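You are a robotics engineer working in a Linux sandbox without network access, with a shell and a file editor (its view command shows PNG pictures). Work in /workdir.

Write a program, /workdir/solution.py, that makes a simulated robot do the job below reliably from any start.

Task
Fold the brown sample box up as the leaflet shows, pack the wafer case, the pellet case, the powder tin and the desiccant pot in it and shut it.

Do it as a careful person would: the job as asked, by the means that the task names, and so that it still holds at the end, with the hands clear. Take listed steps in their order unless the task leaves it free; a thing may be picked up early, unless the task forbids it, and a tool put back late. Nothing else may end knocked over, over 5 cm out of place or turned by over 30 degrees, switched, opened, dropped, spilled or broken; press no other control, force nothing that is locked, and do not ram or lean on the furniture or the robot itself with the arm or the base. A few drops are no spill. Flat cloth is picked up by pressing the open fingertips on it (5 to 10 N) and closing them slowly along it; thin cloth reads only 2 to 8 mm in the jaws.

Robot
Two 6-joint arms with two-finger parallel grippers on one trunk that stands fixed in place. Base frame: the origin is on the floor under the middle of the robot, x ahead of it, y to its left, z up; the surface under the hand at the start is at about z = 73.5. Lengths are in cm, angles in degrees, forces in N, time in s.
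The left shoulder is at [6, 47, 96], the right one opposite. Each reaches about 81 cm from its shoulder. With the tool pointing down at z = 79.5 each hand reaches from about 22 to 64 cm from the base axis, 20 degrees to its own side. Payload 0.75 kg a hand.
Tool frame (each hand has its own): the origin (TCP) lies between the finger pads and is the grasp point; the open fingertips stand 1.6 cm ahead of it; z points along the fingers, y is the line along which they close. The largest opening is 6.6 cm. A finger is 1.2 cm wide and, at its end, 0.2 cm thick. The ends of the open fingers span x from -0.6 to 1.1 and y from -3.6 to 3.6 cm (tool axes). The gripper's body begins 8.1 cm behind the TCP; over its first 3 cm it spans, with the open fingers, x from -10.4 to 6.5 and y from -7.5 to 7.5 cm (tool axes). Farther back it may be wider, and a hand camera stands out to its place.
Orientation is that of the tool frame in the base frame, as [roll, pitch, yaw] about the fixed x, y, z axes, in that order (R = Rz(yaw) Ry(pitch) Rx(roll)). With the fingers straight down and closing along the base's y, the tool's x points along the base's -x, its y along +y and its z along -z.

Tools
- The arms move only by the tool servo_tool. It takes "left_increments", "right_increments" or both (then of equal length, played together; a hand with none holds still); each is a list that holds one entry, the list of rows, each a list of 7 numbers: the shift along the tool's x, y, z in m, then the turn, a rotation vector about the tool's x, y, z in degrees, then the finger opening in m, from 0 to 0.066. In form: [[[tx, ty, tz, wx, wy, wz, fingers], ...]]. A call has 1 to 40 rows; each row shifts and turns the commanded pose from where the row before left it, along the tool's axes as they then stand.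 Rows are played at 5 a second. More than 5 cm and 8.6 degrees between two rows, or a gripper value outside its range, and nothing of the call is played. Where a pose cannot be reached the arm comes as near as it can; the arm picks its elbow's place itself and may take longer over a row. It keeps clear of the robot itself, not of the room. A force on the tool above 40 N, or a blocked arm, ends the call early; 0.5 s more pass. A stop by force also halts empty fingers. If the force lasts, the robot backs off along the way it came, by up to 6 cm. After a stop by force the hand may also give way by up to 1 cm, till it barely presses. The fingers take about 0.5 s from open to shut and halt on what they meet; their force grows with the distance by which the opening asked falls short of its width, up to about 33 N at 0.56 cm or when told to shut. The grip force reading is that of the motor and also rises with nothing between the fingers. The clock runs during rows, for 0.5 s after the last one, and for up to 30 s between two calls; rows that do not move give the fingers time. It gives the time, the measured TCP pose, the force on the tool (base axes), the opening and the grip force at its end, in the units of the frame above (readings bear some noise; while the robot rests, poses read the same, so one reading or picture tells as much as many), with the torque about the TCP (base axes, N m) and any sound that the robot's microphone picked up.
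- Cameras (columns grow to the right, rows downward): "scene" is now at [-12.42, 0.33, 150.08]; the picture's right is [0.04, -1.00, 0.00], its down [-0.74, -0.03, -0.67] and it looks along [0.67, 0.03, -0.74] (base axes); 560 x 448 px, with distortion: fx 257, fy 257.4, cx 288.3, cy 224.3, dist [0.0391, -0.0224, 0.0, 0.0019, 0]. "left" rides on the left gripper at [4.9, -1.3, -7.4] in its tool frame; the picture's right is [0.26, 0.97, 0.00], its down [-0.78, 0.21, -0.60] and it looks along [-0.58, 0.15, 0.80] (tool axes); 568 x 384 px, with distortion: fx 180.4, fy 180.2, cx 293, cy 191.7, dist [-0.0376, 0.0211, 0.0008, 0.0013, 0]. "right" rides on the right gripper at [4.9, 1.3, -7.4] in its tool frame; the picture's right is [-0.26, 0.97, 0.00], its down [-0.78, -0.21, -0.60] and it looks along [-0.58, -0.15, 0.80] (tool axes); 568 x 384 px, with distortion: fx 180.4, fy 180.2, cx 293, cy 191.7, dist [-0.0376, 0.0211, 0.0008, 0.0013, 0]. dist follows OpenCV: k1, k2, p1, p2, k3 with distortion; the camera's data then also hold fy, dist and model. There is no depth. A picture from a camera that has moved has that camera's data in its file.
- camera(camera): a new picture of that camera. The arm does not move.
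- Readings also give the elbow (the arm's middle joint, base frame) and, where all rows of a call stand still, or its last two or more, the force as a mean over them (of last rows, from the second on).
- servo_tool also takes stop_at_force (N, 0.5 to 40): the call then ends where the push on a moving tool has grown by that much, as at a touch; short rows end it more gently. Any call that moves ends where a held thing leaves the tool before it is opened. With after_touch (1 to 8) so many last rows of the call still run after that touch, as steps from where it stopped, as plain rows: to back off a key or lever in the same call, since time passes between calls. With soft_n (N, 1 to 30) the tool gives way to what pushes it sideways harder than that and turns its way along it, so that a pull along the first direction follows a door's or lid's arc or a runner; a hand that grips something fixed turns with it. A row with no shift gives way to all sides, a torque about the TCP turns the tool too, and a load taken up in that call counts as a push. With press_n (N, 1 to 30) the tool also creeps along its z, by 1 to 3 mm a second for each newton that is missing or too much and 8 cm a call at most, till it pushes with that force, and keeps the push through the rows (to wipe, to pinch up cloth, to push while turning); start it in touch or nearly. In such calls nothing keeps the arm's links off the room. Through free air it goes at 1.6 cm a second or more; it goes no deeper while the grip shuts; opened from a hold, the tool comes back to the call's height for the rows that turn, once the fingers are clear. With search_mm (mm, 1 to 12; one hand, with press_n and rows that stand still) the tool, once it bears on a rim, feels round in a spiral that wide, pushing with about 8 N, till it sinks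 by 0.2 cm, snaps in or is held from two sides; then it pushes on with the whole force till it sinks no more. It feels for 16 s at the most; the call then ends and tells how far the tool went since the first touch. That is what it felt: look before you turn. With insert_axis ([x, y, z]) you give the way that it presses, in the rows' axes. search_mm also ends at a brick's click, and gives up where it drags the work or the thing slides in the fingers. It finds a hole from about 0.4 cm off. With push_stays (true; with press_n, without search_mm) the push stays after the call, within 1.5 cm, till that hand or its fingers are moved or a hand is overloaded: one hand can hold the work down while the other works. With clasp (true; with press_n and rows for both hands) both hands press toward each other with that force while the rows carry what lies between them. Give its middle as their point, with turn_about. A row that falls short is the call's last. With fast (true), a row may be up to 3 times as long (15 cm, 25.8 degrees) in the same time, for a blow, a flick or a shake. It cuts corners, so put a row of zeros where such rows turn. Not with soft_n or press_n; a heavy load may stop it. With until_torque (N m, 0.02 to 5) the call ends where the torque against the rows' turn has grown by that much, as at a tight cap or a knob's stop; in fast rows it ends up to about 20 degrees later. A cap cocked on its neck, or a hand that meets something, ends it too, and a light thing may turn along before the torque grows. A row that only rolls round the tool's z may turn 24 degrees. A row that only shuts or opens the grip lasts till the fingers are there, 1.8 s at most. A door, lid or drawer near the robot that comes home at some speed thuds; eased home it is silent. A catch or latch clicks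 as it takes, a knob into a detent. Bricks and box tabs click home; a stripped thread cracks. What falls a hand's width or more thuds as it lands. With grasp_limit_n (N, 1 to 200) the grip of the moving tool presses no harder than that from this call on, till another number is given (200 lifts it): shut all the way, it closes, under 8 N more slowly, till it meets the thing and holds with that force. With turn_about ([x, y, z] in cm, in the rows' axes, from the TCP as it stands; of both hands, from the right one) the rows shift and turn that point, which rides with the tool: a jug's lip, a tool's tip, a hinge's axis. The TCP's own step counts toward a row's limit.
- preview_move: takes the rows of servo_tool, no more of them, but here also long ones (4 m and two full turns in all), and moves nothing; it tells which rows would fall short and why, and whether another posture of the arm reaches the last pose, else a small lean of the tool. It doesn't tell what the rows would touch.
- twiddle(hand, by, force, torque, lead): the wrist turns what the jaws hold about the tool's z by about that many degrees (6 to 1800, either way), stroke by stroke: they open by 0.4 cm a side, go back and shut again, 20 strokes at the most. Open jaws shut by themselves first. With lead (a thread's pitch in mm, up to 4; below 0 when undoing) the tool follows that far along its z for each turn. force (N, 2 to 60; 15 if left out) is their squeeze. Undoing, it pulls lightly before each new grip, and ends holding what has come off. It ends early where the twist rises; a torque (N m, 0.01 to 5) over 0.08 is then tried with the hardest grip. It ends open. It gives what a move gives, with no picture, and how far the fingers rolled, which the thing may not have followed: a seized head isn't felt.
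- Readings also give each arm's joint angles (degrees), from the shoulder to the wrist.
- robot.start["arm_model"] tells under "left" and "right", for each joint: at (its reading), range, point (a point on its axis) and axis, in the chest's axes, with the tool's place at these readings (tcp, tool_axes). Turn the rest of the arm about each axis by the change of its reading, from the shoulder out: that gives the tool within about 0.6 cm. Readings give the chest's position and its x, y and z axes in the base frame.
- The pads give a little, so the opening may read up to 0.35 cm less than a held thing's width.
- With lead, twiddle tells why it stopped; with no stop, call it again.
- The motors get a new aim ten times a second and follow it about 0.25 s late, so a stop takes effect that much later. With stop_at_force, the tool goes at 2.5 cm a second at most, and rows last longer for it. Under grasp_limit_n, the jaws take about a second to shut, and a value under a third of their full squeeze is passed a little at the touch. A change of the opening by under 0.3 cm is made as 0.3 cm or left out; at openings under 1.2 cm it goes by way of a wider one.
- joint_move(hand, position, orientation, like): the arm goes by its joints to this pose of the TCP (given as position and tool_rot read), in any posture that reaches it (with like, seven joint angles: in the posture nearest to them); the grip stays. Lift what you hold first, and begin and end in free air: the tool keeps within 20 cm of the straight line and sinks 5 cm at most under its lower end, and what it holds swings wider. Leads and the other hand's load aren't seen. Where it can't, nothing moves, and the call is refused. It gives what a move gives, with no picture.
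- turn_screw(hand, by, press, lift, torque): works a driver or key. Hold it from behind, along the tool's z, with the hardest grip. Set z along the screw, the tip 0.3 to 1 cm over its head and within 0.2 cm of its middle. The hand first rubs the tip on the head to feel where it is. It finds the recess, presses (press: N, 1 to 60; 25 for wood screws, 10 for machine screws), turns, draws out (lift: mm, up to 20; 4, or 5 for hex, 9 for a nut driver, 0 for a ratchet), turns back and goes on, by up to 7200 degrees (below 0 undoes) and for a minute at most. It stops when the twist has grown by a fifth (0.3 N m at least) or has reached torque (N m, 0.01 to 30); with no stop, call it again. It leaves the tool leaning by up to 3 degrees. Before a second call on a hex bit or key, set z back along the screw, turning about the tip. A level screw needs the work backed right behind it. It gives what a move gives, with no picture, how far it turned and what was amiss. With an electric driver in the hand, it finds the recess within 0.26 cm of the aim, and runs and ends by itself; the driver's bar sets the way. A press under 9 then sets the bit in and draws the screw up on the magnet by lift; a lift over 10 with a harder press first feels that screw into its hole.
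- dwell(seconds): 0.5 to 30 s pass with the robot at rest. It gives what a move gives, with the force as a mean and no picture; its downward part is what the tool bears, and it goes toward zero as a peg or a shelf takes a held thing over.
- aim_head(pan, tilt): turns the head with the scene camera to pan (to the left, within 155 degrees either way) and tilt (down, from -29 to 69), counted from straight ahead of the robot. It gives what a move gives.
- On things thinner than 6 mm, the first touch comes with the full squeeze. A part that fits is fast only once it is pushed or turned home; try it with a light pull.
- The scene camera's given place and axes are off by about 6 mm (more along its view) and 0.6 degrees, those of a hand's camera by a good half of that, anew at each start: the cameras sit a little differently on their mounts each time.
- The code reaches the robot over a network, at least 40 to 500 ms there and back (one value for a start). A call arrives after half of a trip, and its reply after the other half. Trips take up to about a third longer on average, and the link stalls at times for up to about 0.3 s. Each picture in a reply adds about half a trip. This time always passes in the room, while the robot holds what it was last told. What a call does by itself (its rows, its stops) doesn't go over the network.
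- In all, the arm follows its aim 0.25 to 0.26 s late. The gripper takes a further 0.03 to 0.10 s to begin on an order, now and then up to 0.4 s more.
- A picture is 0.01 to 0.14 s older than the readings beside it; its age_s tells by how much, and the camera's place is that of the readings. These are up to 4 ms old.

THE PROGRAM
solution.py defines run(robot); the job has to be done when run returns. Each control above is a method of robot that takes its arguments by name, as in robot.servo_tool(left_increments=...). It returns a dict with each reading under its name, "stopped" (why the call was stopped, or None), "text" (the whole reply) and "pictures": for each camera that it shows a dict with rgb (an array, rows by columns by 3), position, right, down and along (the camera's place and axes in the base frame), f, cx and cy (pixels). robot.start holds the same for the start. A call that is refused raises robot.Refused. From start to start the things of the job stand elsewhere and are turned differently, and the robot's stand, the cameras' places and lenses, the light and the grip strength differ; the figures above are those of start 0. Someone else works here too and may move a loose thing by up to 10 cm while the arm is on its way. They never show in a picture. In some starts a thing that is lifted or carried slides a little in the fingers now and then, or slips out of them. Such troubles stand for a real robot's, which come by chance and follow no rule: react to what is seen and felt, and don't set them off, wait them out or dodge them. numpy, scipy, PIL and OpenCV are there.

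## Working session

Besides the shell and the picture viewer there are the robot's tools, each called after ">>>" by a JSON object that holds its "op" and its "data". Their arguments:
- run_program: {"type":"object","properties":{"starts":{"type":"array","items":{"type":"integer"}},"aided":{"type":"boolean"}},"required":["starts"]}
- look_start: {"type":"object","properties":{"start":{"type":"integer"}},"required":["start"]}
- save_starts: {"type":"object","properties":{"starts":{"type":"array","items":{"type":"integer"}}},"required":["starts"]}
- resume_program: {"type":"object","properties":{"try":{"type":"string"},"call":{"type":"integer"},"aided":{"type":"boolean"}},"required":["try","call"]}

Start 0 reads:
time: 0.0
left_position: [41.25, 30.71, 105.68]
left_tool_rot: [179.7, -0.8, 179.8]
left_contact_force: [0.0, 0.0, 0.0]
left_wrist_torque: [0.01, 0.02, -0.02]
left_finger_gap: 6.6
left_grasp_force: 0.1
left_joint angles: [24.7, 6.1, 0.0, 83.0, 0.1, 91.8, 24.6]
left_elbow: [14.3, 43.2, 125.21]
right_position: [34.42, -7.47, 98.13]
right_tool_rot: [-179.2, -0.5, -179.9]
right_contact_force: [-0.3, -1.1, -0.6]
right_wrist_torque: [0.0, 0.0, -0.02]
right_finger_gap: 6.6
right_grasp_force: 0.0
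right_joint angles: [54.3, 27.3, 0.0, 66.1, 0.0, 87.5, 54.1]
right_elbow: [17.09, -31.5, 119.89]
chest position: [0.01, 0.0, 96.0]
chest axes: [[1.0, -0.0004, 0.0], [0.0004, 1.0, 0.0], [0.0, 0.0, 1.0]]
head pan, tilt: [2.2, 47.8]
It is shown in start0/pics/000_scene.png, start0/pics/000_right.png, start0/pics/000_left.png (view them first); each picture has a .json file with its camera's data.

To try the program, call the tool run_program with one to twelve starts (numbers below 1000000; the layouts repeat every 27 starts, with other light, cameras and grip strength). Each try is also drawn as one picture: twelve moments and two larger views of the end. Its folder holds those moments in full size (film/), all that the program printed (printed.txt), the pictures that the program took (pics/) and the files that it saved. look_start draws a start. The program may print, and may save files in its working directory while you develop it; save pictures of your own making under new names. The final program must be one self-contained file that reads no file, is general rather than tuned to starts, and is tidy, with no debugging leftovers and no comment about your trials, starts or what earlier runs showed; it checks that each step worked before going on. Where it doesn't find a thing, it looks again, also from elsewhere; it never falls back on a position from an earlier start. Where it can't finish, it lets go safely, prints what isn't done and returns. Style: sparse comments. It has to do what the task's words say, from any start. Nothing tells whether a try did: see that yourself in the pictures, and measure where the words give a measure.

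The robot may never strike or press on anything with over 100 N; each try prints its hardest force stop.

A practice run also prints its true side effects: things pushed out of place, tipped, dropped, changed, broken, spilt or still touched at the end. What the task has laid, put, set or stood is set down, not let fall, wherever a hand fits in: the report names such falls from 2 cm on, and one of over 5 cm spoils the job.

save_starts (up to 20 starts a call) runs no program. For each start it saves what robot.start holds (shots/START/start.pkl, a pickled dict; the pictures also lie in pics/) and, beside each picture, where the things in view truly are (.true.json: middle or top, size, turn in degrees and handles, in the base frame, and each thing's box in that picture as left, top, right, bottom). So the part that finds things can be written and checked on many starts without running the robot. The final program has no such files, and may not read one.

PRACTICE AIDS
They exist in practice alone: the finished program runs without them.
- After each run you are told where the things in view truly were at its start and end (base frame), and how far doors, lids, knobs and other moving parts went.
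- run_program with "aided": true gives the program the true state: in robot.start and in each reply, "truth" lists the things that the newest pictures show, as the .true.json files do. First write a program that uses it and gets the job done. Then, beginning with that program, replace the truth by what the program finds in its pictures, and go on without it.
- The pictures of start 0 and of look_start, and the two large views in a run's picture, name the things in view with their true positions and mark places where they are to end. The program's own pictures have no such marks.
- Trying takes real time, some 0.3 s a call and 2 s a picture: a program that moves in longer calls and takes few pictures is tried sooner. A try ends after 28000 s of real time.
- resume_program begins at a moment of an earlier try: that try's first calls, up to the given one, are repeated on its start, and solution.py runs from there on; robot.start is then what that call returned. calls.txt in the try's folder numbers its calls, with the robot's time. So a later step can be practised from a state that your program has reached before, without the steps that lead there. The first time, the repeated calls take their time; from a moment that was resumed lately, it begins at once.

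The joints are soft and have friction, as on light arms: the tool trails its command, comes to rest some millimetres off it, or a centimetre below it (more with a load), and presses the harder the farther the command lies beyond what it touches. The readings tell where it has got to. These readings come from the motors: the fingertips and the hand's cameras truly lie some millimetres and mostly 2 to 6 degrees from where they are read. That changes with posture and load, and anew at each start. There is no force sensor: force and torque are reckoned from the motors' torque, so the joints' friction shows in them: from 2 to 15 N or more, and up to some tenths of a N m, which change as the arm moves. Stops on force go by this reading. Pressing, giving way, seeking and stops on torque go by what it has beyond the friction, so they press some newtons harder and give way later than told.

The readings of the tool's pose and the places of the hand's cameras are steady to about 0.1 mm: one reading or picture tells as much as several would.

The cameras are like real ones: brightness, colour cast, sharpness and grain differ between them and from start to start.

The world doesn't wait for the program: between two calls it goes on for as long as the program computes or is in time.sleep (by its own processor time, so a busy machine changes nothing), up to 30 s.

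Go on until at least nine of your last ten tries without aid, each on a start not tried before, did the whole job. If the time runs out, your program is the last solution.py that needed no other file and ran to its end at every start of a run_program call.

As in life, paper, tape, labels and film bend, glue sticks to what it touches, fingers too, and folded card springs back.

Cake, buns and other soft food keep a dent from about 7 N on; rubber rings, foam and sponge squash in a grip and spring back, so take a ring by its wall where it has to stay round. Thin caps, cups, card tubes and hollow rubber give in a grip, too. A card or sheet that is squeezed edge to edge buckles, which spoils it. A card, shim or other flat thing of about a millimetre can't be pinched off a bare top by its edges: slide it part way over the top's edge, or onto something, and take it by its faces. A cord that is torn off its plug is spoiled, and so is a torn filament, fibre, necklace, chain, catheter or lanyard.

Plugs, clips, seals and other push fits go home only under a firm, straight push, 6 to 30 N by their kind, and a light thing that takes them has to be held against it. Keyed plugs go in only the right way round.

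```bash
cd /workdir; ls -laR . | head -50; cat start0/pics/*.json; nproc; free -g; python3 -V; pip list 2>/dev/null
```

```text
.:
total 16
drwxr-xr-x  4 agent agent 4096 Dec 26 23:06 .
drwxr-xr-x 22 root  root  4096 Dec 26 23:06 ..
drwxr-xr-x  2 agent agent 4096 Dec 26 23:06 pics
drwxr-xr-x  3 agent agent 4096 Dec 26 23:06 start0

./pics:
total 8
drwxr-xr-x 2 agent agent 4096 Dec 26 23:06 .
drwxr-xr-x 4 agent agent 4096 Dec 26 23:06 ..

./start0:
total 12
drwxr-xr-x 3 agent agent 4096 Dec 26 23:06 .
drwxr-xr-x 4 agent agent 4096 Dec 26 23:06 ..
drwxr-xr-x 2 agent agent 4096 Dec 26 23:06 pics

./start0/pics:
total 1072
drwxr-xr-x 2 agent agent   4096 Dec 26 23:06 .
drwxr-xr-x 3 agent agent   4096 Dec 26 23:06 ..
-rw-r--r-- 1 agent agent    272 Jan  1  1970 000_left.json
-rw-r--r-- 1 agent agent 335979 Jan  1  1970 000_left.png
-rw-r--r-- 1 agent agent    273 Jan  1  1970 000_right.json
-rw-r--r-- 1 agent agent 309635 Jan  1  1970 000_right.png
-rw-r--r-- 1 agent agent    271 Jan  1  1970 000_scene.json
-rw-r--r-- 1 agent agent 424948 Jan  1  1970 000_scene.png
{"position": [36.5, 29.28, 113.18], "right": [-0.2534, 0.9674, 0.0093], "down": [0.7838, 0.1997, 0.5881], "along": [0.567, 0.1562, -0.8087], "f": 180.4, "cx": 293.0, "cy": 191.7, "fy": 180.2, "dist": [-0.0376, 0.0211, 0.0008, 0.0013, 0], "model": "radial", "age_s": 0.033}{"position": [29.59, -6.08, 105.68], "right": [0.2544, 0.967, -0.0141], "down": [0.7808, -0.1968, 0.593], "along": [0.5706, -0.1619, -0.805], "f": 180.4, "cx": 293.0, "cy": 191.7, "fy": 180.2, "dist": [-0.0376, 0.0211, 0.0008, 0.0013, 0], "model": "radial", "age_s": 0.015}{"position": [-12.42, 0.33, 150.08], "right": [0.0385, -0.9993, 0.0], "down": [-0.7404, -0.0285, -0.6716], "along": [0.6711, 0.0259, -0.7409], "f": 257.0, "cx": 288.3, "cy": 224.3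, "fy": 257.4, "dist": [0.0391, -0.0224, 0.0, 0.0019, 0], "model": "radial", "age_s": 0.015}2
               total        used        free      shared  buff/cache   available
Mem:               3           0           3           0           0           3
Swap:              0           0           0
Python 3.13.15
```

View /workdir/start0/pics/000_scene.png

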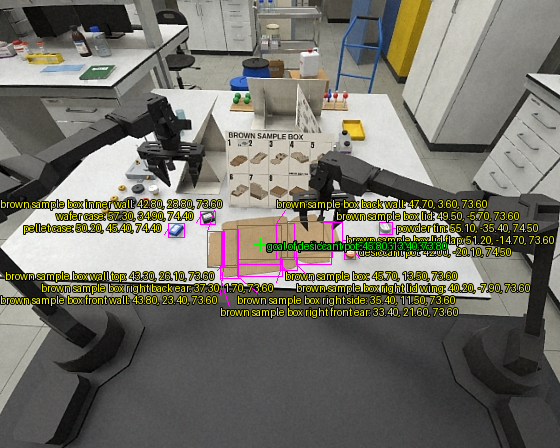

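View /workdir/start0/pics/000_right.png

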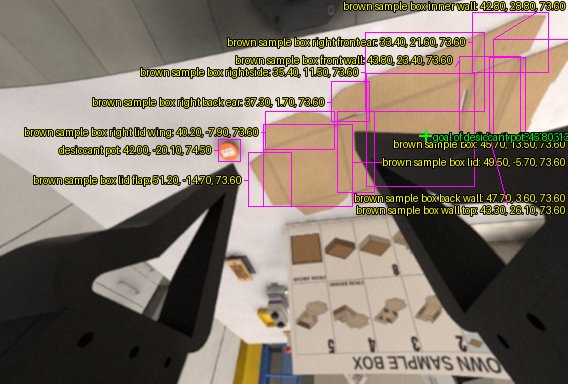

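View /workdir/start0/pics/000_left.png

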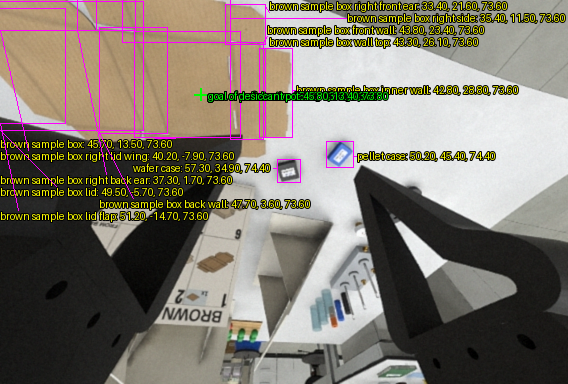

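>>> {"op": "save_starts", "data": {"starts": [0,1,2,3,4,5,6,7,8,9,10,11,12,13,14,15,16,17,18,19]}}

```text
shots/0: start.pkl, pics/000_scene.true.json, pics/000_right.true.json, pics/000_left.true.json
shots/1: start.pkl, pics/000_scene.true.json, pics/000_right.true.json, pics/000_left.true.json
shots/2: start.pkl, pics/000_scene.true.json, pics/000_right.true.json, pics/000_left.true.json
shots/3: start.pkl, pics/000_scene.true.json, pics/000_right.true.json, pics/000_left.true.json
shots/4: start.pkl, pics/000_scene.true.json, pics/000_right.true.json, pics/000_left.true.json
shots/5: start.pkl, pics/000_scene.true.json, pics/000_right.true.json, pics/000_left.true.json
shots/6: start.pkl, pics/000_scene.true.json, pics/000_right.true.json, pics/000_left.true.json
shots/7: start.pkl, pics/000_scene.true.json, pics/000_right.true.json, pics/000_left.true.json
shots/8: start.pkl, pics/000_scene.true.json, pics/000_right.true.json, pics/000_left.true.json
shots/9: start.pkl, pics/000_scene.true.json, pics/000_right.true.json, pics/000_left.true.json
shots/10: start.pkl, pics/000_scene.true.json, pics/000_right.true.json, pics/000_left.true.json
shots/11: start.pkl, pics/000_scene.true.json, pics/000_right.true.json, pics/000_left.true.json
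shots/12: start.pkl, pics/000_scene.true.json, pics/000_right.true.json, pics/000_left.true.json
shots/13: start.pkl, pics/000_scene.true.json, pics/000_right.true.json, pics/000_left.true.json
shots/14: start.pkl, pics/000_scene.true.json, pics/000_right.true.json, pics/000_left.true.json
shots/15: start.pkl, pics/000_scene.true.json, pics/000_right.true.json, pics/000_left.true.json
shots/16: start.pkl, pics/000_scene.true.json, pics/000_right.true.json, pics/000_left.true.json
shots/17: start.pkl, pics/000_scene.true.json, pics/000_right.true.json, pics/000_left.true.json
shots/18: start.pkl, pics/000_scene.true.json, pics/000_right.true.json, pics/000_left.true.json
shots/19: start.pkl, pics/000_scene.true.json, pics/000_right.true.json, pics/000_left.true.json
```

```bash
cd /workdir; ls -R shots/0; cat shots/0/pics/000_scene.true.json; echo; python3 -c "
import pickle
d=pickle.load(open('shots/0/start.pkl','rb'))
for k,v in d.items():
    if k=='pictures':
        for c,p in v.items(): print(c,{a:(b if a!='rgb' else b.shape) for a,b in p.items()})
    else: print(k,':',v)
"; python3 -c "
import numpy, scipy, cv2, PIL; print(numpy.__version__, scipy.__version__, cv2.__version__, PIL.__version__)"; python3 -c "import mujoco" ; python3 -c "import matplotlib"
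```

```text
shots/0:
pics
start.pkl

shots/0/pics:
000_left.json
000_left.png
000_left.true.json
000_right.json
000_right.png
000_right.true.json
000_scene.json
000_scene.png
000_scene.true.json
{"time_s": 0.0, "things": [{"name": "brown sample box", "centre": [45.7, 13.5, 73.6], "size": [16.3, 15.3, 0.3], "yaw": -169.0, "tilt": 0, "foot_top_z": [73.5, 73.8], "box": [237, 225, 281, 264]}, {"name": "wafer case", "centre": [57.3, 34.9, 74.4], "size": [4.6, 4.6, 1.8], "yaw": 119.0, "tilt": 0, "foot_top_z": [73.5, 75.3], "box": [200, 211, 215, 224]}, {"name": "brown sample box inside", "top": [45.8, 13.4, 73.8], "size": [13.6, 11.6], "yaw": -169.0}, {"name": "pellet case", "centre": [50.2, 45.4, 74.4], "size": [4.8, 3.6, 1.8], "yaw": 161.0, "tilt": 0, "foot_top_z": [73.5, 75.3], "box": [168, 223, 184, 237]}, {"name": "powder tin", "centre": [55.1, -35.4, 74.5], "size": [4.4, 4.4, 2.0], "yaw": -173.0, "tilt": 0, "foot_top_z": [73.5, 75.5], "box": [379, 222, 392, 234]}, {"name": "desiccant pot", "centre": [42.0, -20.1, 74.5], "size": [3.6, 3.6, 2.0], "yaw": 95.0, "tilt": 0, "foot_top_z": [73.5, 75.5], "box": [344, 248, 355, 259]}, {"name": "brown sample box right lid wing", "centre": [40.2, -7.9, 73.6], "handles": [[39.1, -9.2, 73.6]], "moves": "turns", "axis": [-0.19, 0.98, 0.0], "pivot": [41.9, -7.2, 73.6], "now": 0.0, "shut_open": [90.0, 0.0], "box": [296, 251, 331, 264]}, {"name": "brown sample box right back ear", "centre": [37.3, 1.7, 73.6], "handles": [[38.1, -0.3, 73.6]], "moves": "turns", "axis": [-0.98, -0.19, 0.0], "pivot": [36.7, 4.3, 73.6], "now": 0.0, "shut_open": [90.0, 0.0], "box": [280, 257, 297, 270]}, {"name": "brown sample box lid", "centre": [49.5, -5.7, 73.6], "moves": "turns", "axis": [-0.98, -0.19, 0.0], "pivot": [48.1, 1.3, 73.6], "now": 0.0, "shut_open":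 [90.0, 0.0], "box": [287, 221, 332, 257]}, {"name": "brown sample box back wall", "centre": [47.7, 3.6, 73.6], "moves": "turns", "axis": [-0.98, -0.19, 0.0], "pivot": [47.2, 6.0, 73.6], "now": -0.0, "shut_open": [90.0, 0.0], "box": [276, 223, 294, 259]}, {"name": "brown sample box right side", "centre": [35.4, 11.5, 73.6], "moves": "turns", "axis": [-0.19, 0.98, 0.0], "pivot": [37.7, 12.0, 73.6], "now": -0.0, "shut_open": [90.0, 0.0], "box": [237, 259, 282, 276]}, {"name": "brown sample box lid flap", "centre": [51.2, -14.7, 73.6], "handles": [[51.5, -15.9, 73.6]], "moves": "turns", "axis": [-0.98, -0.19, 0.0], "pivot": [50.9, -12.7, 73.6], "now": 0.0, "shut_open": [90.0, 0.0], "box": [323, 222, 342, 251]}, {"name": "brown sample box inner wall", "centre": [42.8, 28.8, 73.6], "handles": [[42.5, 30.3, 73.6]], "moves": "turns", "axis": [0.98, 0.19, 0.0], "pivot": [43.2, 26.4, 73.6], "now": 0.0, "shut_open": [90.0, 0.0], "box": [207, 231, 222, 267]}, {"name": "brown sample box wall top", "centre": [43.3, 26.1, 73.6], "moves": "turns", "axis": [0.98, 0.19, 0.0], "pivot": [43.3, 25.8, 73.6], "now": -0.0, "shut_open": [90.0, 0.0], "box": [221, 231, 224, 266]}, {"name": "brown sample box front wall", "centre": [43.8, 23.4, 73.6], "moves": "turns", "axis": [0.98, 0.19, 0.0], "pivot": [44.3, 21.1, 73.6], "now": -0.0, "shut_open": [90.0, 0.0], "box": [223, 229, 238, 267]}, {"name": "brown sample box right front ear", "centre": [33.4, 21.6, 73.6], "handles": [[33.4, 23.9, 73.6]], "moves": "turns", "axis": [0.98, 0.19, 0.0], "pivot": [33.9, 18.7, 73.6], "now": -0.0, "shut_open": [90.0, 0.0], "box": [220, 265, 238, 278]}]}
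stopped : None
text : time: 0.0
left_position: [41.25, 30.71, 105.68]
left_tool_rot: [179.7, -0.8, 179.8]
left_contact_force: [0.0, 0.0, 0.0]
left_wrist_torque: [0.01, 0.02, -0.02]
left_finger_gap: 6.6
left_grasp_force: 0.1
left_joint angles: [24.7, 6.1, 0.0, 83.0, 0.1, 91.8, 24.6]
left_elbow: [14.3, 43.2, 125.21]
right_position: [34.42, -7.47, 98.13]
right_tool_rot: [-179.2, -0.5, -179.9]
right_contact_force: [-0.3, -1.1, -0.6]
right_wrist_torque: [0.0, 0.0, -0.02]
right_finger_gap: 6.6
right_grasp_force: 0.0
right_joint angles: [54.3, 27.3, 0.0, 66.1, 0.0, 87.5, 54.1]
right_elbow: [17.09, -31.5, 119.89]
chest position: [0.01, 0.0, 96.0]
chest axes: [[1.0, -0.0004, 0.0], [0.0004, 1.0, 0.0], [0.0, 0.0, 1.0]]
head pan, tilt: [2.2, 47.8]
time : 0.0
left_position : [41.25, 30.71, 105.68]
left_tool_rot : [179.7, -0.8, 179.8]
left_contact_force : [0.0, 0.0, 0.0]
left_wrist_torque : [0.01, 0.02, -0.02]
left_finger_gap : 6.6
left_grasp_force : 0.1
left_joint angles : [24.7, 6.1, 0.0, 83.0, 0.1, 91.8, 24.6]
left_elbow : [14.3, 43.2, 125.21]
right_position : [34.42, -7.47, 98.13]
right_tool_rot : [-179.2, -0.5, -179.9]
right_contact_force : [-0.3, -1.1, -0.6]
right_wrist_torque : [0.0, 0.0, -0.02]
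right_finger_gap : 6.6
right_grasp_force : 0.0
right_joint angles : [54.3, 27.3, 0.0, 66.1, 0.0, 87.5, 54.1]
right_elbow : [17.09, -31.5, 119.89]
chest position : [0.01, 0.0, 96.0]
chest axes : [[1.0, -0.0004, 0.0], [0.0004, 1.0, 0.0], [0.0, 0.0, 1.0]]
head pan, tilt : [2.2, 47.8]
scene {'position': array([-12.42,   0.33, 150.08]), 'right': array([ 0.0385, -0.9993,  0.    ]), 'down': array([-0.7404, -0.0285, -0.6716]), 'along': array([ 0.6711,  0.0259, -0.7409]), 'f': 257.0, 'cx': 288.3, 'cy': 224.3, 'fy': 257.4, 'dist': array([ 0.0391, -0.0224,  0.    ,  0.0019,  0.    ]), 'model': 'radial', 'age_s': 0.015, 'rgb': (448, 560, 3)}
right {'position': array([ 29.59,  -6.08, 105.68]), 'right': array([ 0.2544,  0.967 , -0.0141]), 'down': array([ 0.7808, -0.1968,  0.593 ]), 'along': array([ 0.5706, -0.1619, -0.805 ]), 'f': 180.4, 'cx': 293.0, 'cy': 191.7, 'fy': 180.2, 'dist': array([-0.0376,  0.0211,  0.0008,  0.0013,  0.    ]), 'model': 'radial', 'age_s': 0.015, 'rgb': (384, 568, 3)}
left {'position': array([ 36.5 ,  29.28, 113.18]), 'right': array([-0.2534,  0.9674,  0.0093]), 'down': array([0.7838, 0.1997, 0.5881]), 'along': array([ 0.567 ,  0.1562, -0.8087]), 'f': 180.4, 'cx': 293.0, 'cy': 191.7, 'fy': 180.2, 'dist': array([-0.0376,  0.0211,  0.0008,  0.0013,  0.    ]), 'model': 'radial', 'age_s': 0.033, 'rgb': (384, 568, 3)}
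arm_model : {'left': {'at': [24.74, 6.13, 0.0, 82.97, 0.08, 91.8, 24.56], 'range': [[-175.0, 175.0], [-104.0, 70.0], [0.0, 0.0], [2.0, 178.0], [-175.0, 175.0], [-105.0, 126.0], [-175.0, 175.0]], 'point': [[6.0, 47.0, -4.8], [6.0, 47.0, 0.0], [6.0, 47.0, 0.0], [14.29, 43.18, 29.19], [32.45, 34.81, 29.51], [41.53, 30.63, 29.66], [41.38, 30.69, 19.19]], 'axis': [[0.0, 0.0, -1.0], [0.4184, 0.9082, 0.0], [0.0, 0.0, 0.0], [0.4184, 0.9082, 0.0], [-0.9081, 0.4184, -0.0157], [0.4185, 0.9082, -0.0014], [0.0148, -0.0053, 0.9999]], 'slides': [False, False, False, False, False, False, False], 'tcp': [41.24, 30.74, 9.69], 'tool_axes': [[-0.9999, 0.0023, 0.014], [0.0024, 1.0, 0.0053], [-0.014, 0.0053, -0.9999]]}, 'right': {'at': [54.3, 27.34, 0.0, 66.1, 0.01, 87.51, 54.15], 'range': [[-175.0, 175.0], [-104.0, 70.0], [0.0, 0.0], [2.0, 178.0], [-175.0, 175.0], [-105.0, 126.0], [-175.0, 175.0]], 'point': [[6.0, -47.0, -4.8], [6.0, -47.0, 0.0], [6.0, -47.0, 0.0], [17.13, -31.52, 23.91], [28.78, -15.3, 22.71], [34.6, -7.2, 22.11], [34.5, -7.34, 11.64]], 'axis': [[0.0, 0.0, 1.0], [-0.8121, 0.5836, 0.0], [0.0, 0.0, 0.0], [-0.8121, 0.5836, 0.0], [0.5825, 0.8106, -0.06], [-0.8121, 0.5836, 0.0002], [-0.0098, -0.0133, -0.9999]], 'slides': [False, False, False, False, False, False, False], 'tcp': [34.42, -7.46, 2.14], 'tool_axes': [[-1.0, -0.0017, 0.009], [-0.0019, 0.9999, -0.0132], [-0.009, -0.0133, -0.9999]]}}
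2.3.5 1.16.1 4.12.0 12.3.0Traceback (most recent call last):
  File "<string>", line 1, in <module>
    import matplotlib
ModuleNotFoundError: No module named 'matplotlib'
```

>>> {"op": "save_starts", "data": {"starts": [20,21,22,23,24,25,26]}}

```text
shots/20: start.pkl, pics/000_scene.true.json, pics/000_right.true.json, pics/000_left.true.json
shots/21: start.pkl, pics/000_scene.true.json, pics/000_right.true.json, pics/000_left.true.json
shots/22: start.pkl, pics/000_scene.true.json, pics/000_right.true.json, pics/000_left.true.json
shots/23: start.pkl, pics/000_scene.true.json, pics/000_right.true.json, pics/000_left.true.json
shots/24: start.pkl, pics/000_scene.true.json, pics/000_right.true.json, pics/000_left.true.json
shots/25: start.pkl, pics/000_scene.true.json, pics/000_right.true.json, pics/000_left.true.json
shots/26: start.pkl, pics/000_scene.true.json, pics/000_right.true.json, pics/000_left.true.json
```

```bash
cd /workdir; mkdir -p v; python3 - <<'E'
import cv2, numpy as np
ims=[cv2.imread(f'shots/{s}/pics/000_scene.png') for s in range(27)]
print([i.shape for i in ims])
im=ims[0]
cv2.imwrite('v/a.png',cv2.resize(im[100:320,130:430],None,fx=5,fy=5,interpolation=cv2.INTER_CUBIC))
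c=[cv2.resize(i,(560,448))[80:330,80:480] for i in ims]
cv2.imwrite('v/b.png',np.vstack([np.hstack(c[i*4:i*4+4]) for i in range(4)]))
cv2.imwrite('v/c.png',np.vstack([np.hstack((c+[c[0]*0])[i*4:i*4+4]) for i in range(4,7)]))
E
```

```text
[(448, 560, 3), (448, 560, 3), (448, 560, 3), (448, 560, 3), (448, 560, 3), (448, 560, 3), (448, 560, 3), (448, 560, 3), (448, 560, 3), (448, 560, 3), (448, 560, 3), (448, 560, 3), (448, 560, 3), (448, 560, 3), (448, 560, 3), (448, 560, 3), (448, 560, 3), (448, 560, 3), (448, 560, 3), (448, 560, 3), (448, 560, 3), (448, 560, 3), (448, 560, 3), (448, 560, 3), (448, 560, 3), (448, 560, 3), (448, 560, 3)]
```

View /workdir/v/a.png

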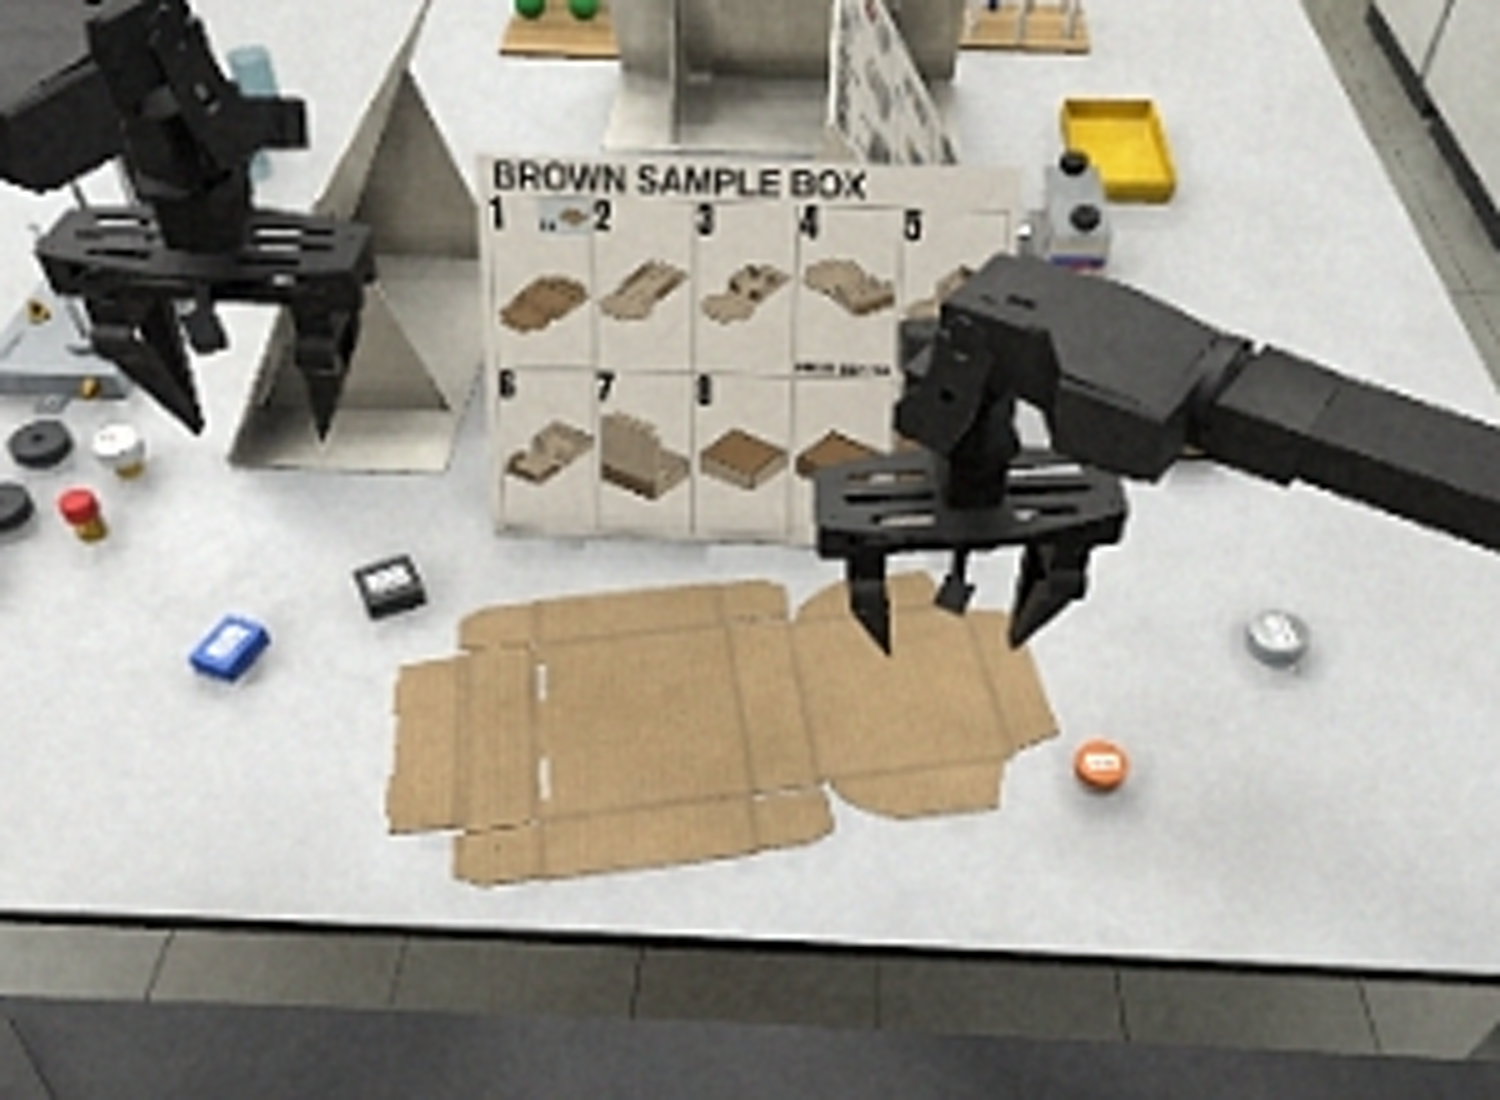

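View /workdir/v/b.png

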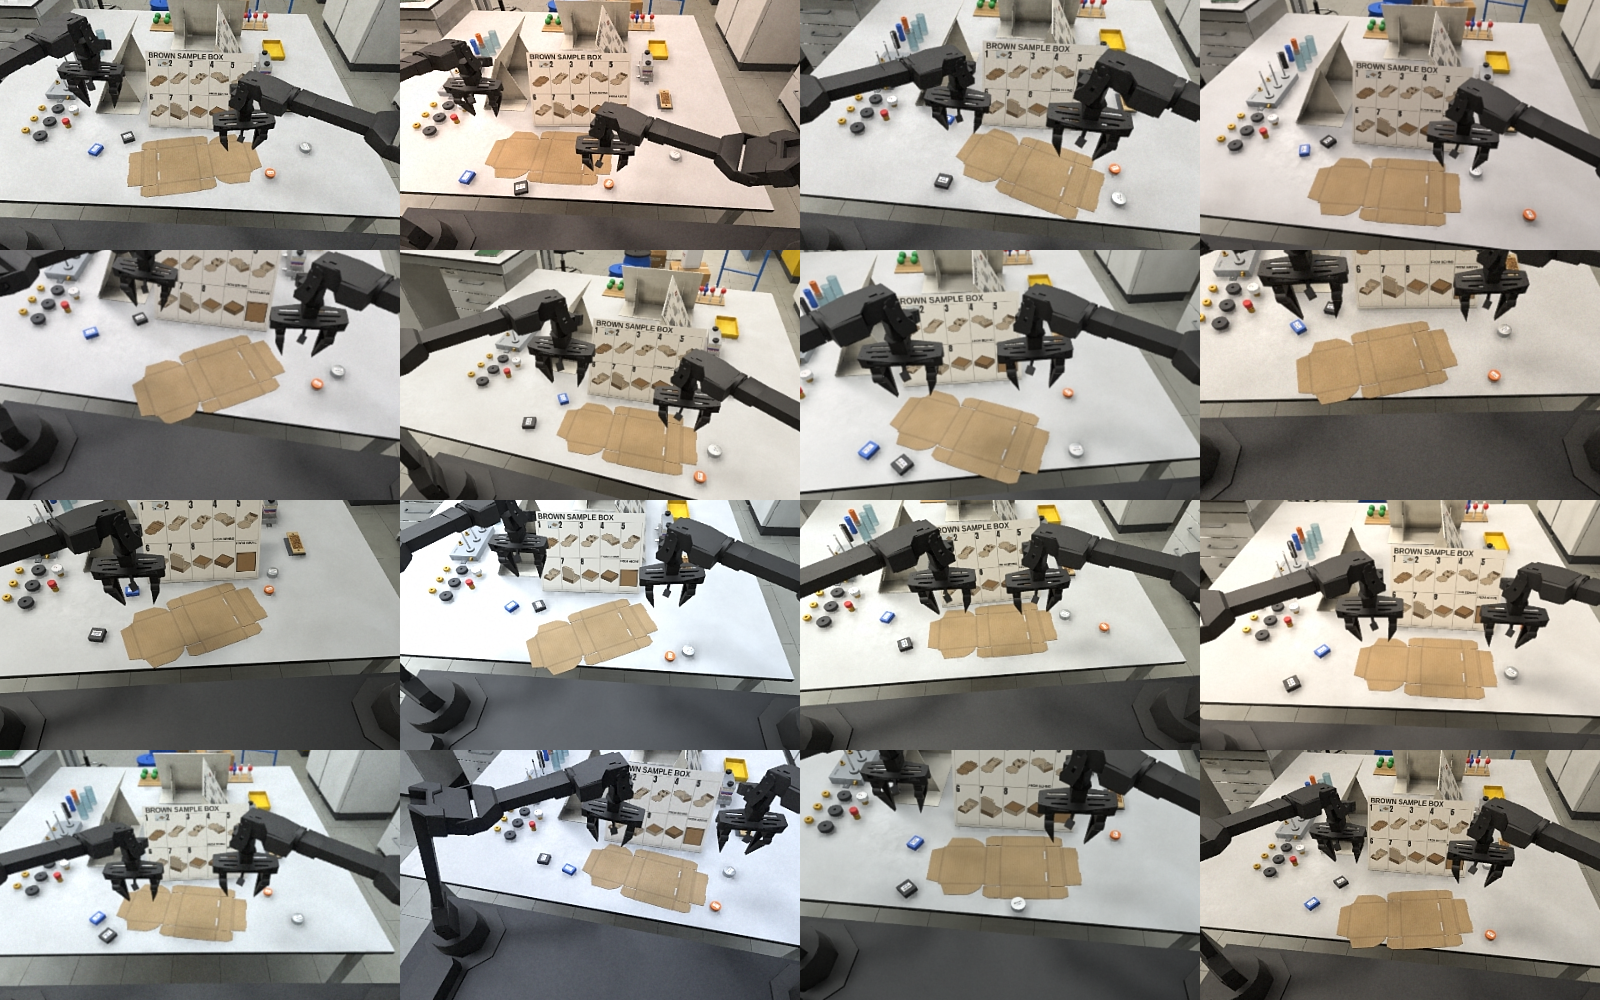

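View /workdir/v/c.png

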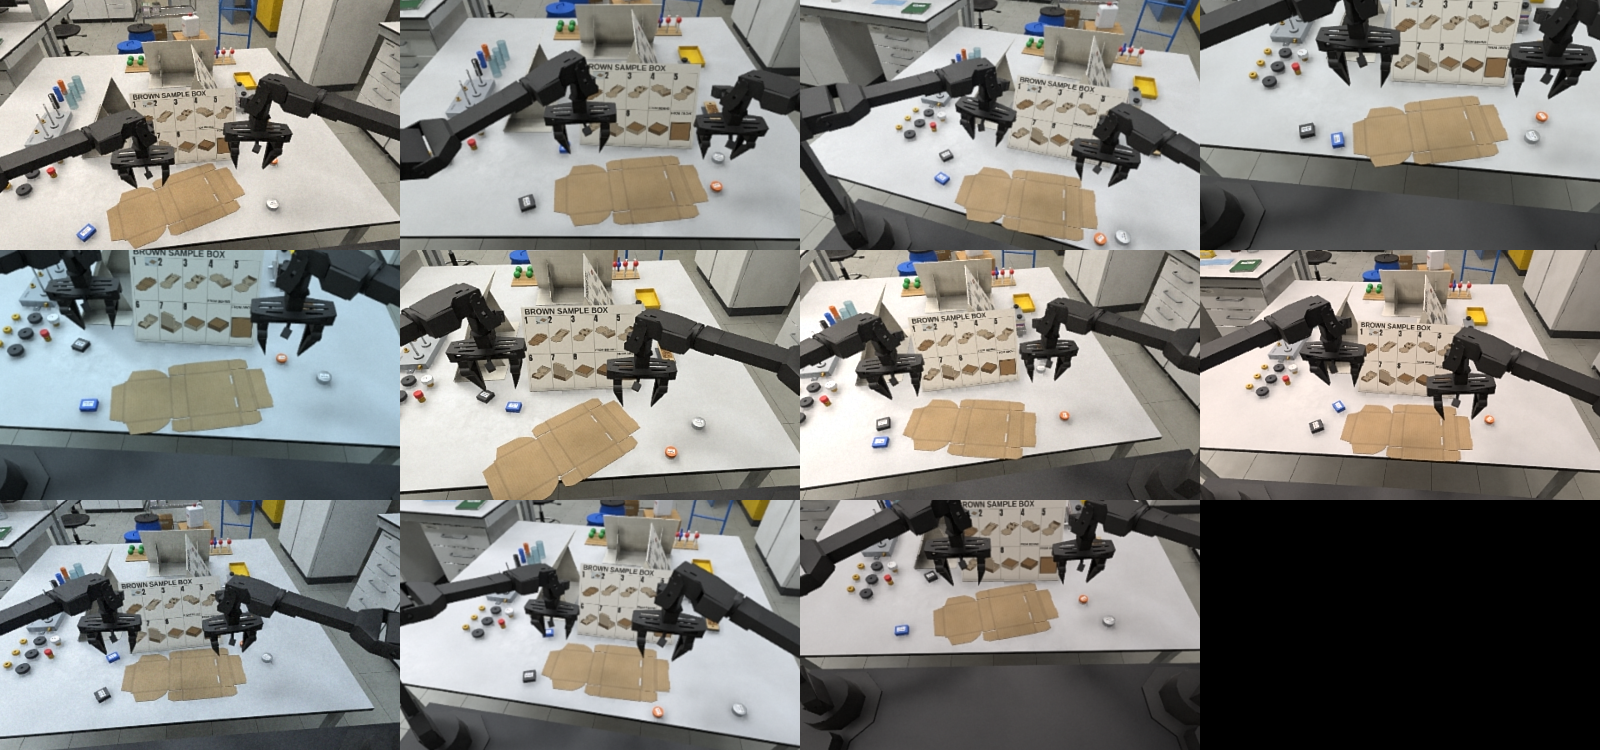

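```bash
cd /workdir; python3 - <<'E'
import json,pickle
names={}
for s in range(27):
    for c in ['scene','left','right']:
        d=json.load(open(f'shots/{s}/pics/000_{c}.true.json'))
        for t in d['things']:
            names.setdefault(t['name'],[]).append((s,t))
for n,l in names.items(): print(n,len(l),l[0])
for s in range(27):
    d=pickle.load(open(f'shots/{s}/start.pkl','rb'))
    p=d['pictures']
    print(s,d['left_position'],d['right_position'],d['chest position'],d['head pan, tilt'],p['scene']['position'],p['scene']['f'],p['left']['f'],p['right']['f'], p['left']['rgb'].shape)
E
```

```text
brown sample box 81 (0, {'name': 'brown sample box', 'centre': [45.7, 13.5, 73.6], 'size': [16.3, 15.3, 0.3], 'yaw': -169.0, 'tilt': 0, 'foot_top_z': [73.5, 73.8], 'box': [237, 225, 281, 264]})
wafer case 81 (0, {'name': 'wafer case', 'centre': [57.3, 34.9, 74.4], 'size': [4.6, 4.6, 1.8], 'yaw': 119.0, 'tilt': 0, 'foot_top_z': [73.5, 75.3], 'box': [200, 211, 215, 224]})
brown sample box inside 81 (0, {'name': 'brown sample box inside', 'top': [45.8, 13.4, 73.8], 'size': [13.6, 11.6], 'yaw': -169.0})
pellet case 81 (0, {'name': 'pellet case', 'centre': [50.2, 45.4, 74.4], 'size': [4.8, 3.6, 1.8], 'yaw': 161.0, 'tilt': 0, 'foot_top_z': [73.5, 75.3], 'box': [168, 223, 184, 237]})
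powder tin 81 (0, {'name': 'powder tin', 'centre': [55.1, -35.4, 74.5], 'size': [4.4, 4.4, 2.0], 'yaw': -173.0, 'tilt': 0, 'foot_top_z': [73.5, 75.5], 'box': [379, 222, 392, 234]})
desiccant pot 81 (0, {'name': 'desiccant pot', 'centre': [42.0, -20.1, 74.5], 'size': [3.6, 3.6, 2.0], 'yaw': 95.0, 'tilt': 0, 'foot_top_z': [73.5, 75.5], 'box': [344, 248, 355, 259]})
brown sample box right lid wing 33 (0, {'name': 'brown sample box right lid wing', 'centre': [40.2, -7.9, 73.6], 'handles': [[39.1, -9.2, 73.6]], 'moves': 'turns', 'axis': [-0.19, 0.98, 0.0], 'pivot': [41.9, -7.2, 73.6], 'now': 0.0, 'shut_open': [90.0, 0.0], 'box': [296, 251, 331, 264]})
brown sample box right back ear 27 (0, {'name': 'brown sample box right back ear', 'centre': [37.3, 1.7, 73.6], 'handles': [[38.1, -0.3, 73.6]], 'moves': 'turns', 'axis': [-0.98, -0.19, 0.0], 'pivot': [36.7, 4.3, 73.6], 'now': 0.0, 'shut_open': [90.0, 0.0], 'box': [280, 257, 297, 270]})
brown sample box lid 72 (0, {'name': 'brown sample box lid', 'centre': [49.5, -5.7, 73.6], 'moves': 'turns', 'axis': [-0.98, -0.19, 0.0], 'pivot': [48.1, 1.3, 73.6], 'now': 0.0, 'shut_open': [90.0, 0.0], 'box': [287, 221, 332, 257]})
brown sample box back wall 78 (0, {'name': 'brown sample box back wall', 'centre': [47.7, 3.6, 73.6], 'moves': 'turns', 'axis': [-0.98, -0.19, 0.0], 'pivot': [47.2, 6.0, 73.6], 'now': -0.0, 'shut_open': [90.0, 0.0], 'box': [276, 223, 294, 259]})
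brown sample box right side 24 (0, {'name': 'brown sample box right side', 'centre': [35.4, 11.5, 73.6], 'moves': 'turns', 'axis': [-0.19, 0.98, 0.0], 'pivot': [37.7, 12.0, 73.6], 'now': -0.0, 'shut_open': [90.0, 0.0], 'box': [237, 259, 282, 276]})
brown sample box lid flap 63 (0, {'name': 'brown sample box lid flap', 'centre': [51.2, -14.7, 73.6], 'handles': [[51.5, -15.9, 73.6]], 'moves': 'turns', 'axis': [-0.98, -0.19, 0.0], 'pivot': [50.9, -12.7, 73.6], 'now': 0.0, 'shut_open': [90.0, 0.0], 'box': [323, 222, 342, 251]})
brown sample box inner wall 66 (0, {'name': 'brown sample box inner wall', 'centre': [42.8, 28.8, 73.6], 'handles': [[42.5, 30.3, 73.6]], 'moves': 'turns', 'axis': [0.98, 0.19, 0.0], 'pivot': [43.2, 26.4, 73.6], 'now': 0.0, 'shut_open': [90.0, 0.0], 'box': [207, 231, 222, 267]})
brown sample box wall top 72 (0, {'name': 'brown sample box wall top', 'centre': [43.3, 26.1, 73.6], 'moves': 'turns', 'axis': [0.98, 0.19, 0.0], 'pivot': [43.3, 25.8, 73.6], 'now': -0.0, 'shut_open': [90.0, 0.0], 'box': [221, 231, 224, 266]})
brown sample box front wall 72 (0, {'name': 'brown sample box front wall', 'centre': [43.8, 23.4, 73.6], 'moves': 'turns', 'axis': [0.98, 0.19, 0.0], 'pivot': [44.3, 21.1, 73.6], 'now': -0.0, 'shut_open': [90.0, 0.0], 'box': [223, 229, 238, 267]})
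brown sample box right front ear 27 (0, {'name': 'brown sample box right front ear', 'centre': [33.4, 21.6, 73.6], 'handles': [[33.4, 23.9, 73.6]], 'moves': 'turns', 'axis': [0.98, 0.19, 0.0], 'pivot': [33.9, 18.7, 73.6], 'now': -0.0, 'shut_open': [90.0, 0.0], 'box': [220, 265, 238, 278]})
brown sample box left front ear 78 (1, {'name': 'brown sample box left front ear', 'centre': [36.0, 9.7, 73.6], 'handles': [[37.0, 7.4, 73.6]], 'moves': 'turns', 'axis': [-1.0, 0.01, 0.0], 'pivot': [36.0, 12.6, 73.6], 'now': -0.0, 'shut_open': [90.0, 0.0], 'box': [260, 255, 278, 265]})
brown sample box left lid wing 66 (1, {'name': 'brown sample box left lid wing', 'centre': [37.5, 39.9, 73.6], 'handles': [[36.1, 41.0, 73.6]], 'moves': 'turns', 'axis': [0.01, 1.0, 0.0], 'pivot': [39.3, 39.5, 73.6], 'now': 0.0, 'shut_open': [90.0, 0.0], 'box': [174, 248, 209, 259]})
brown sample box left side 69 (1, {'name': 'brown sample box left side', 'centre': [36.2, 19.9, 73.6], 'moves': 'turns', 'axis': [0.01, 1.0, 0.0], 'pivot': [38.6, 19.9, 73.6], 'now': -0.0, 'shut_open': [90.0, 0.0], 'box': [220, 251, 262, 265]})
brown sample box left back ear 60 (1, {'name': 'brown sample box left back ear', 'centre': [36.3, 30.0, 73.6], 'handles': [[37.3, 32.0, 73.6]], 'moves': 'turns', 'axis': [1.0, -0.01, 0.0], 'pivot': [36.2, 27.3, 73.6], 'now': 0.0, 'shut_open': [90.0, 0.0], 'box': [206, 251, 223, 263]})
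column lid 3 (3, {'name': 'column lid', 'centre': [56.1, 74.5, 74.5], 'size': [5.0, 5.0, 2.1], 'yaw': 180.0, 'tilt': 0, 'foot_top_z': [73.5, 75.6], 'box': [107, 219, 123, 231]})
0 [41.25, 30.71, 105.68] [34.42, -7.47, 98.13] [0.01, 0.0, 96.0] [2.2, 47.8] [-12.42   0.33 150.08] 257.0 180.4 180.4 (384, 568, 3)
1 [42.71, 41.06, 99.48] [28.68, 2.24, 93.79] [-0.01, 0.0, 96.01] [3.6, 48.9] [-12.53   0.51 149.93] 244.0 180.4 180.4 (384, 568, 3)
2 [37.35, 18.51, 98.98] [27.09, -9.92, 105.79] [-0.01, -0.0, 96.01] [6.8, 48.7] [-12.56   0.98 149.94] 286.3 180.4 180.4 (384, 568, 3)
3 [26.34, 76.51, 96.36] [34.84, -5.43, 99.86] [0.01, -0.01, 96.0] [7.1, 44.3] [-12.16   1.06 150.6 ] 289.9 180.4 180.4 (384, 568, 3)
4 [44.38, 25.38, 98.38] [33.0, -12.34, 99.35] [0.01, -0.01, 96.01] [8.3, 57.3] [-13.5    1.06 148.78] 282.5 180.4 180.4 (384, 568, 3)
5 [33.56, 24.91, 106.75] [34.75, -5.55, 97.14] [-0.02, -0.01, 96.01] [15.6, 44.3] [-12.41   2.31 150.59] 268.3 180.4 180.4 (384, 568, 3)
6 [32.41, 14.15, 104.43] [33.38, -11.23, 102.92] [-0.01, -0.01, 96.02] [-5.6, 46.7] [-12.34  -0.81 150.24] 300.1 180.4 180.4 (384, 568, 3)
7 [31.05, 16.82, 104.77] [36.8, -19.52, 97.28] [0.01, 0.0, 95.98] [-2.0, 60.0] [-13.75  -0.24 148.45] 292.3 180.4 180.4 (384, 568, 3)
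8 [32.6, 13.57, 99.87] [31.66, -72.59, 103.39] [-0.01, 0.01, 96.0] [-3.4, 56.5] [-13.34  -0.43 148.88] 277.9 180.4 180.4 (384, 568, 3)
9 [42.24, 28.52, 101.86] [33.48, -10.81, 101.07] [-0.0, 0.01, 95.99] [4.8, 55.8] [-13.08   0.65 148.69] 248.4 180.4 180.4 (384, 568, 3)
10 [33.65, 10.57, 101.72] [32.97, -12.44, 100.79] [-0.01, 0.01, 96.0] [-4.2, 54.4] [-13.11  -0.55 149.17] 242.7 180.4 180.4 (384, 568, 3)
11 [33.45, 11.2, 101.18] [35.3, -22.21, 97.76] [-0.0, 0.01, 96.0] [2.5, 48.6] [-12.5    0.36 149.96] 266.9 180.4 180.4 (384, 568, 3)
12 [37.56, 18.07, 96.65] [33.78, -9.91, 102.56] [-0.0, -0.01, 95.99] [-0.7, 46.7] [-1.2300e+01 -1.0000e-01  1.5024e+02] 259.5 180.4 180.4 (384, 568, 3)
13 [33.74, 10.29, 102.81] [39.0, -23.57, 101.0] [0.01, -0.0, 96.01] [11.6, 56.8] [-13.51   1.47 148.85] 235.8 180.4 180.4 (384, 568, 3)
14 [43.91, 31.02, 98.04] [33.99, -9.22, 101.5] [0.0, -0.01, 96.0] [5.1, 56.7] [-13.38   0.66 148.87] 293.8 180.4 180.4 (384, 568, 3)
15 [41.12, 27.15, 100.47] [33.74, -10.3, 102.54] [-0.0, 0.0, 96.0] [6.5, 49.8] [-12.65   0.92 149.79] 248.9 180.4 180.4 (384, 568, 3)
16 [34.01, 9.22, 98.66] [30.91, -17.19, 105.85] [-0.01, -0.0, 96.0] [-7.5, 41.4] [-11.93  -1.15 151.04] 251.7 180.4 180.4 (384, 568, 3)
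17 [34.68, 5.95, 103.64] [36.58, -26.3, 99.58] [0.01, 0.01, 96.0] [1.0, 44.9] [-1.2150e+01  1.5000e-01  1.5051e+02] 286.3 180.4 180.4 (384, 568, 3)
18 [34.31, 23.76, 104.46] [34.63, -6.4, 98.72] [0.0, 0.01, 95.98] [17.4, 43.8] [-12.45   2.59 150.66] 257.7 180.4 180.4 (384, 568, 3)
19 [32.19, 14.58, 106.44] [35.58, -21.8, 103.1] [-0.01, -0.02, 96.01] [5.8, 54.9] [-13.18   0.77 149.1 ] 289.7 180.4 180.4 (384, 568, 3)
20 [41.97, 30.07, 100.91] [33.1, -12.2, 103.82] [-0.01, 0.01, 96.01] [3.4, 53.4] [-12.99   0.46 149.3 ] 298.0 180.4 180.4 (384, 568, 3)
21 [36.49, 20.35, 104.96] [33.66, -10.46, 99.93] [-0.0, 0.01, 96.01] [-4.1, 45.6] [-12.23  -0.61 150.4 ] 281.1 180.4 180.4 (384, 568, 3)
22 [36.51, 20.16, 102.04] [37.26, -18.81, 101.69] [0.01, -0.02, 96.01] [-9.0, 47.5] [-12.48  -1.29 150.13] 248.2 180.4 180.4 (384, 568, 3)
23 [35.43, 22.13, 106.99] [27.93, -7.18, 103.31] [-0.01, 0.01, 96.02] [3.5, 45.0] [-12.18   0.52 150.49] 246.9 180.4 180.4 (384, 568, 3)
24 [36.33, 20.51, 102.19] [33.47, -10.99, 102.62] [0.01, -0.0, 95.99] [-5.7, 44.7] [-12.17  -0.86 150.54] 238.1 180.4 180.4 (384, 568, 3)
25 [38.74, 25.27, 98.23] [28.32, -5.34, 106.9] [0.01, -0.02, 95.99] [9.0, 45.7] [-12.04   1.37 150.11] 250.7 180.4 180.4 (384, 568, 3)
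26 [33.43, 11.19, 103.58] [37.17, -18.82, 99.75] [0.02, 0.01, 95.99] [-0.1, 60.1] [-1.3750e+01 -1.0000e-02  1.4844e+02] 235.0 180.4 180.4 (384, 568, 3)
```

```bash
cd /workdir; cat > solution.py <<'E'
import numpy as np
from scipy.spatial.transform import Rotation as Rot

def rpy(a): return Rot.from_euler('xyz', a, degrees=True).as_matrix()

class Arm:
    def __init__(s, robot, name):
        s.r, s.name = robot, name
        st = robot.start
        s.p = np.array(st[name+'_position'], float); s.R = rpy(st[name+'_tool_rot']); s.g = 6.6
    def rows(s, p, R, g=None, v=4.0, w=8.0):
        g = s.g if g is None else g
        rv = Rot.from_matrix(s.R.T @ R).as_rotvec(degrees=True)
        n = int(max(1, np.ceil(np.linalg.norm(p-s.p)/v), np.ceil(np.linalg.norm(rv)/w)))
        out = []; d = (p-s.p)/n
        for i in range(n):
            out.append([*(s.R.T@d/100), *(rv/n), g/100])
            s.R = s.R @ Rot.from_rotvec(rv/n, degrees=True).as_matrix(); s.p = s.p+d
        s.g = g
        return [[float(x) for x in r] for r in out]
    def go(s, p, R, g=None, **k):
        rows = s.rows(np.array(p, float), R, g, **k)
        o = s.r.servo_tool(**{s.name+'_increments': [rows]})
        print('cmd', s.name, s.p.round(2), Rot.from_matrix(s.R).as_euler('xyz', degrees=True).round(1))
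        print(o['text']); print(list(o['pictures']))
        return o

def run(robot):
    L, R = Arm(robot, 'left'), Arm(robot, 'right')
    down = rpy([180, 0, 180])
    L.go([35, 45, 105], down)
    Ry = lambda a: Rot.from_euler('y', a, degrees=True).as_matrix()
    Rz = lambda a: Rot.from_euler('z', a, degrees=True).as_matrix()
    for p in ([48, 5, 92], [52, 13, 94], [52, 3, 94], [52, -5, 94], [54, 13, 84], [54, 3, 84], [54,-5,84]):
        R.go(p, Ry(-20)@down)
        robot.camera(camera='right')
    for p in ([40, 20, 88], [40, 10, 88], [42, -5, 88]):
        R.go(p, Ry(30)@down)
        robot.camera(camera='right')
    R.go([35,-45,105], down)
    robot.camera(camera='scene')
E
```

```text
(no output)
```

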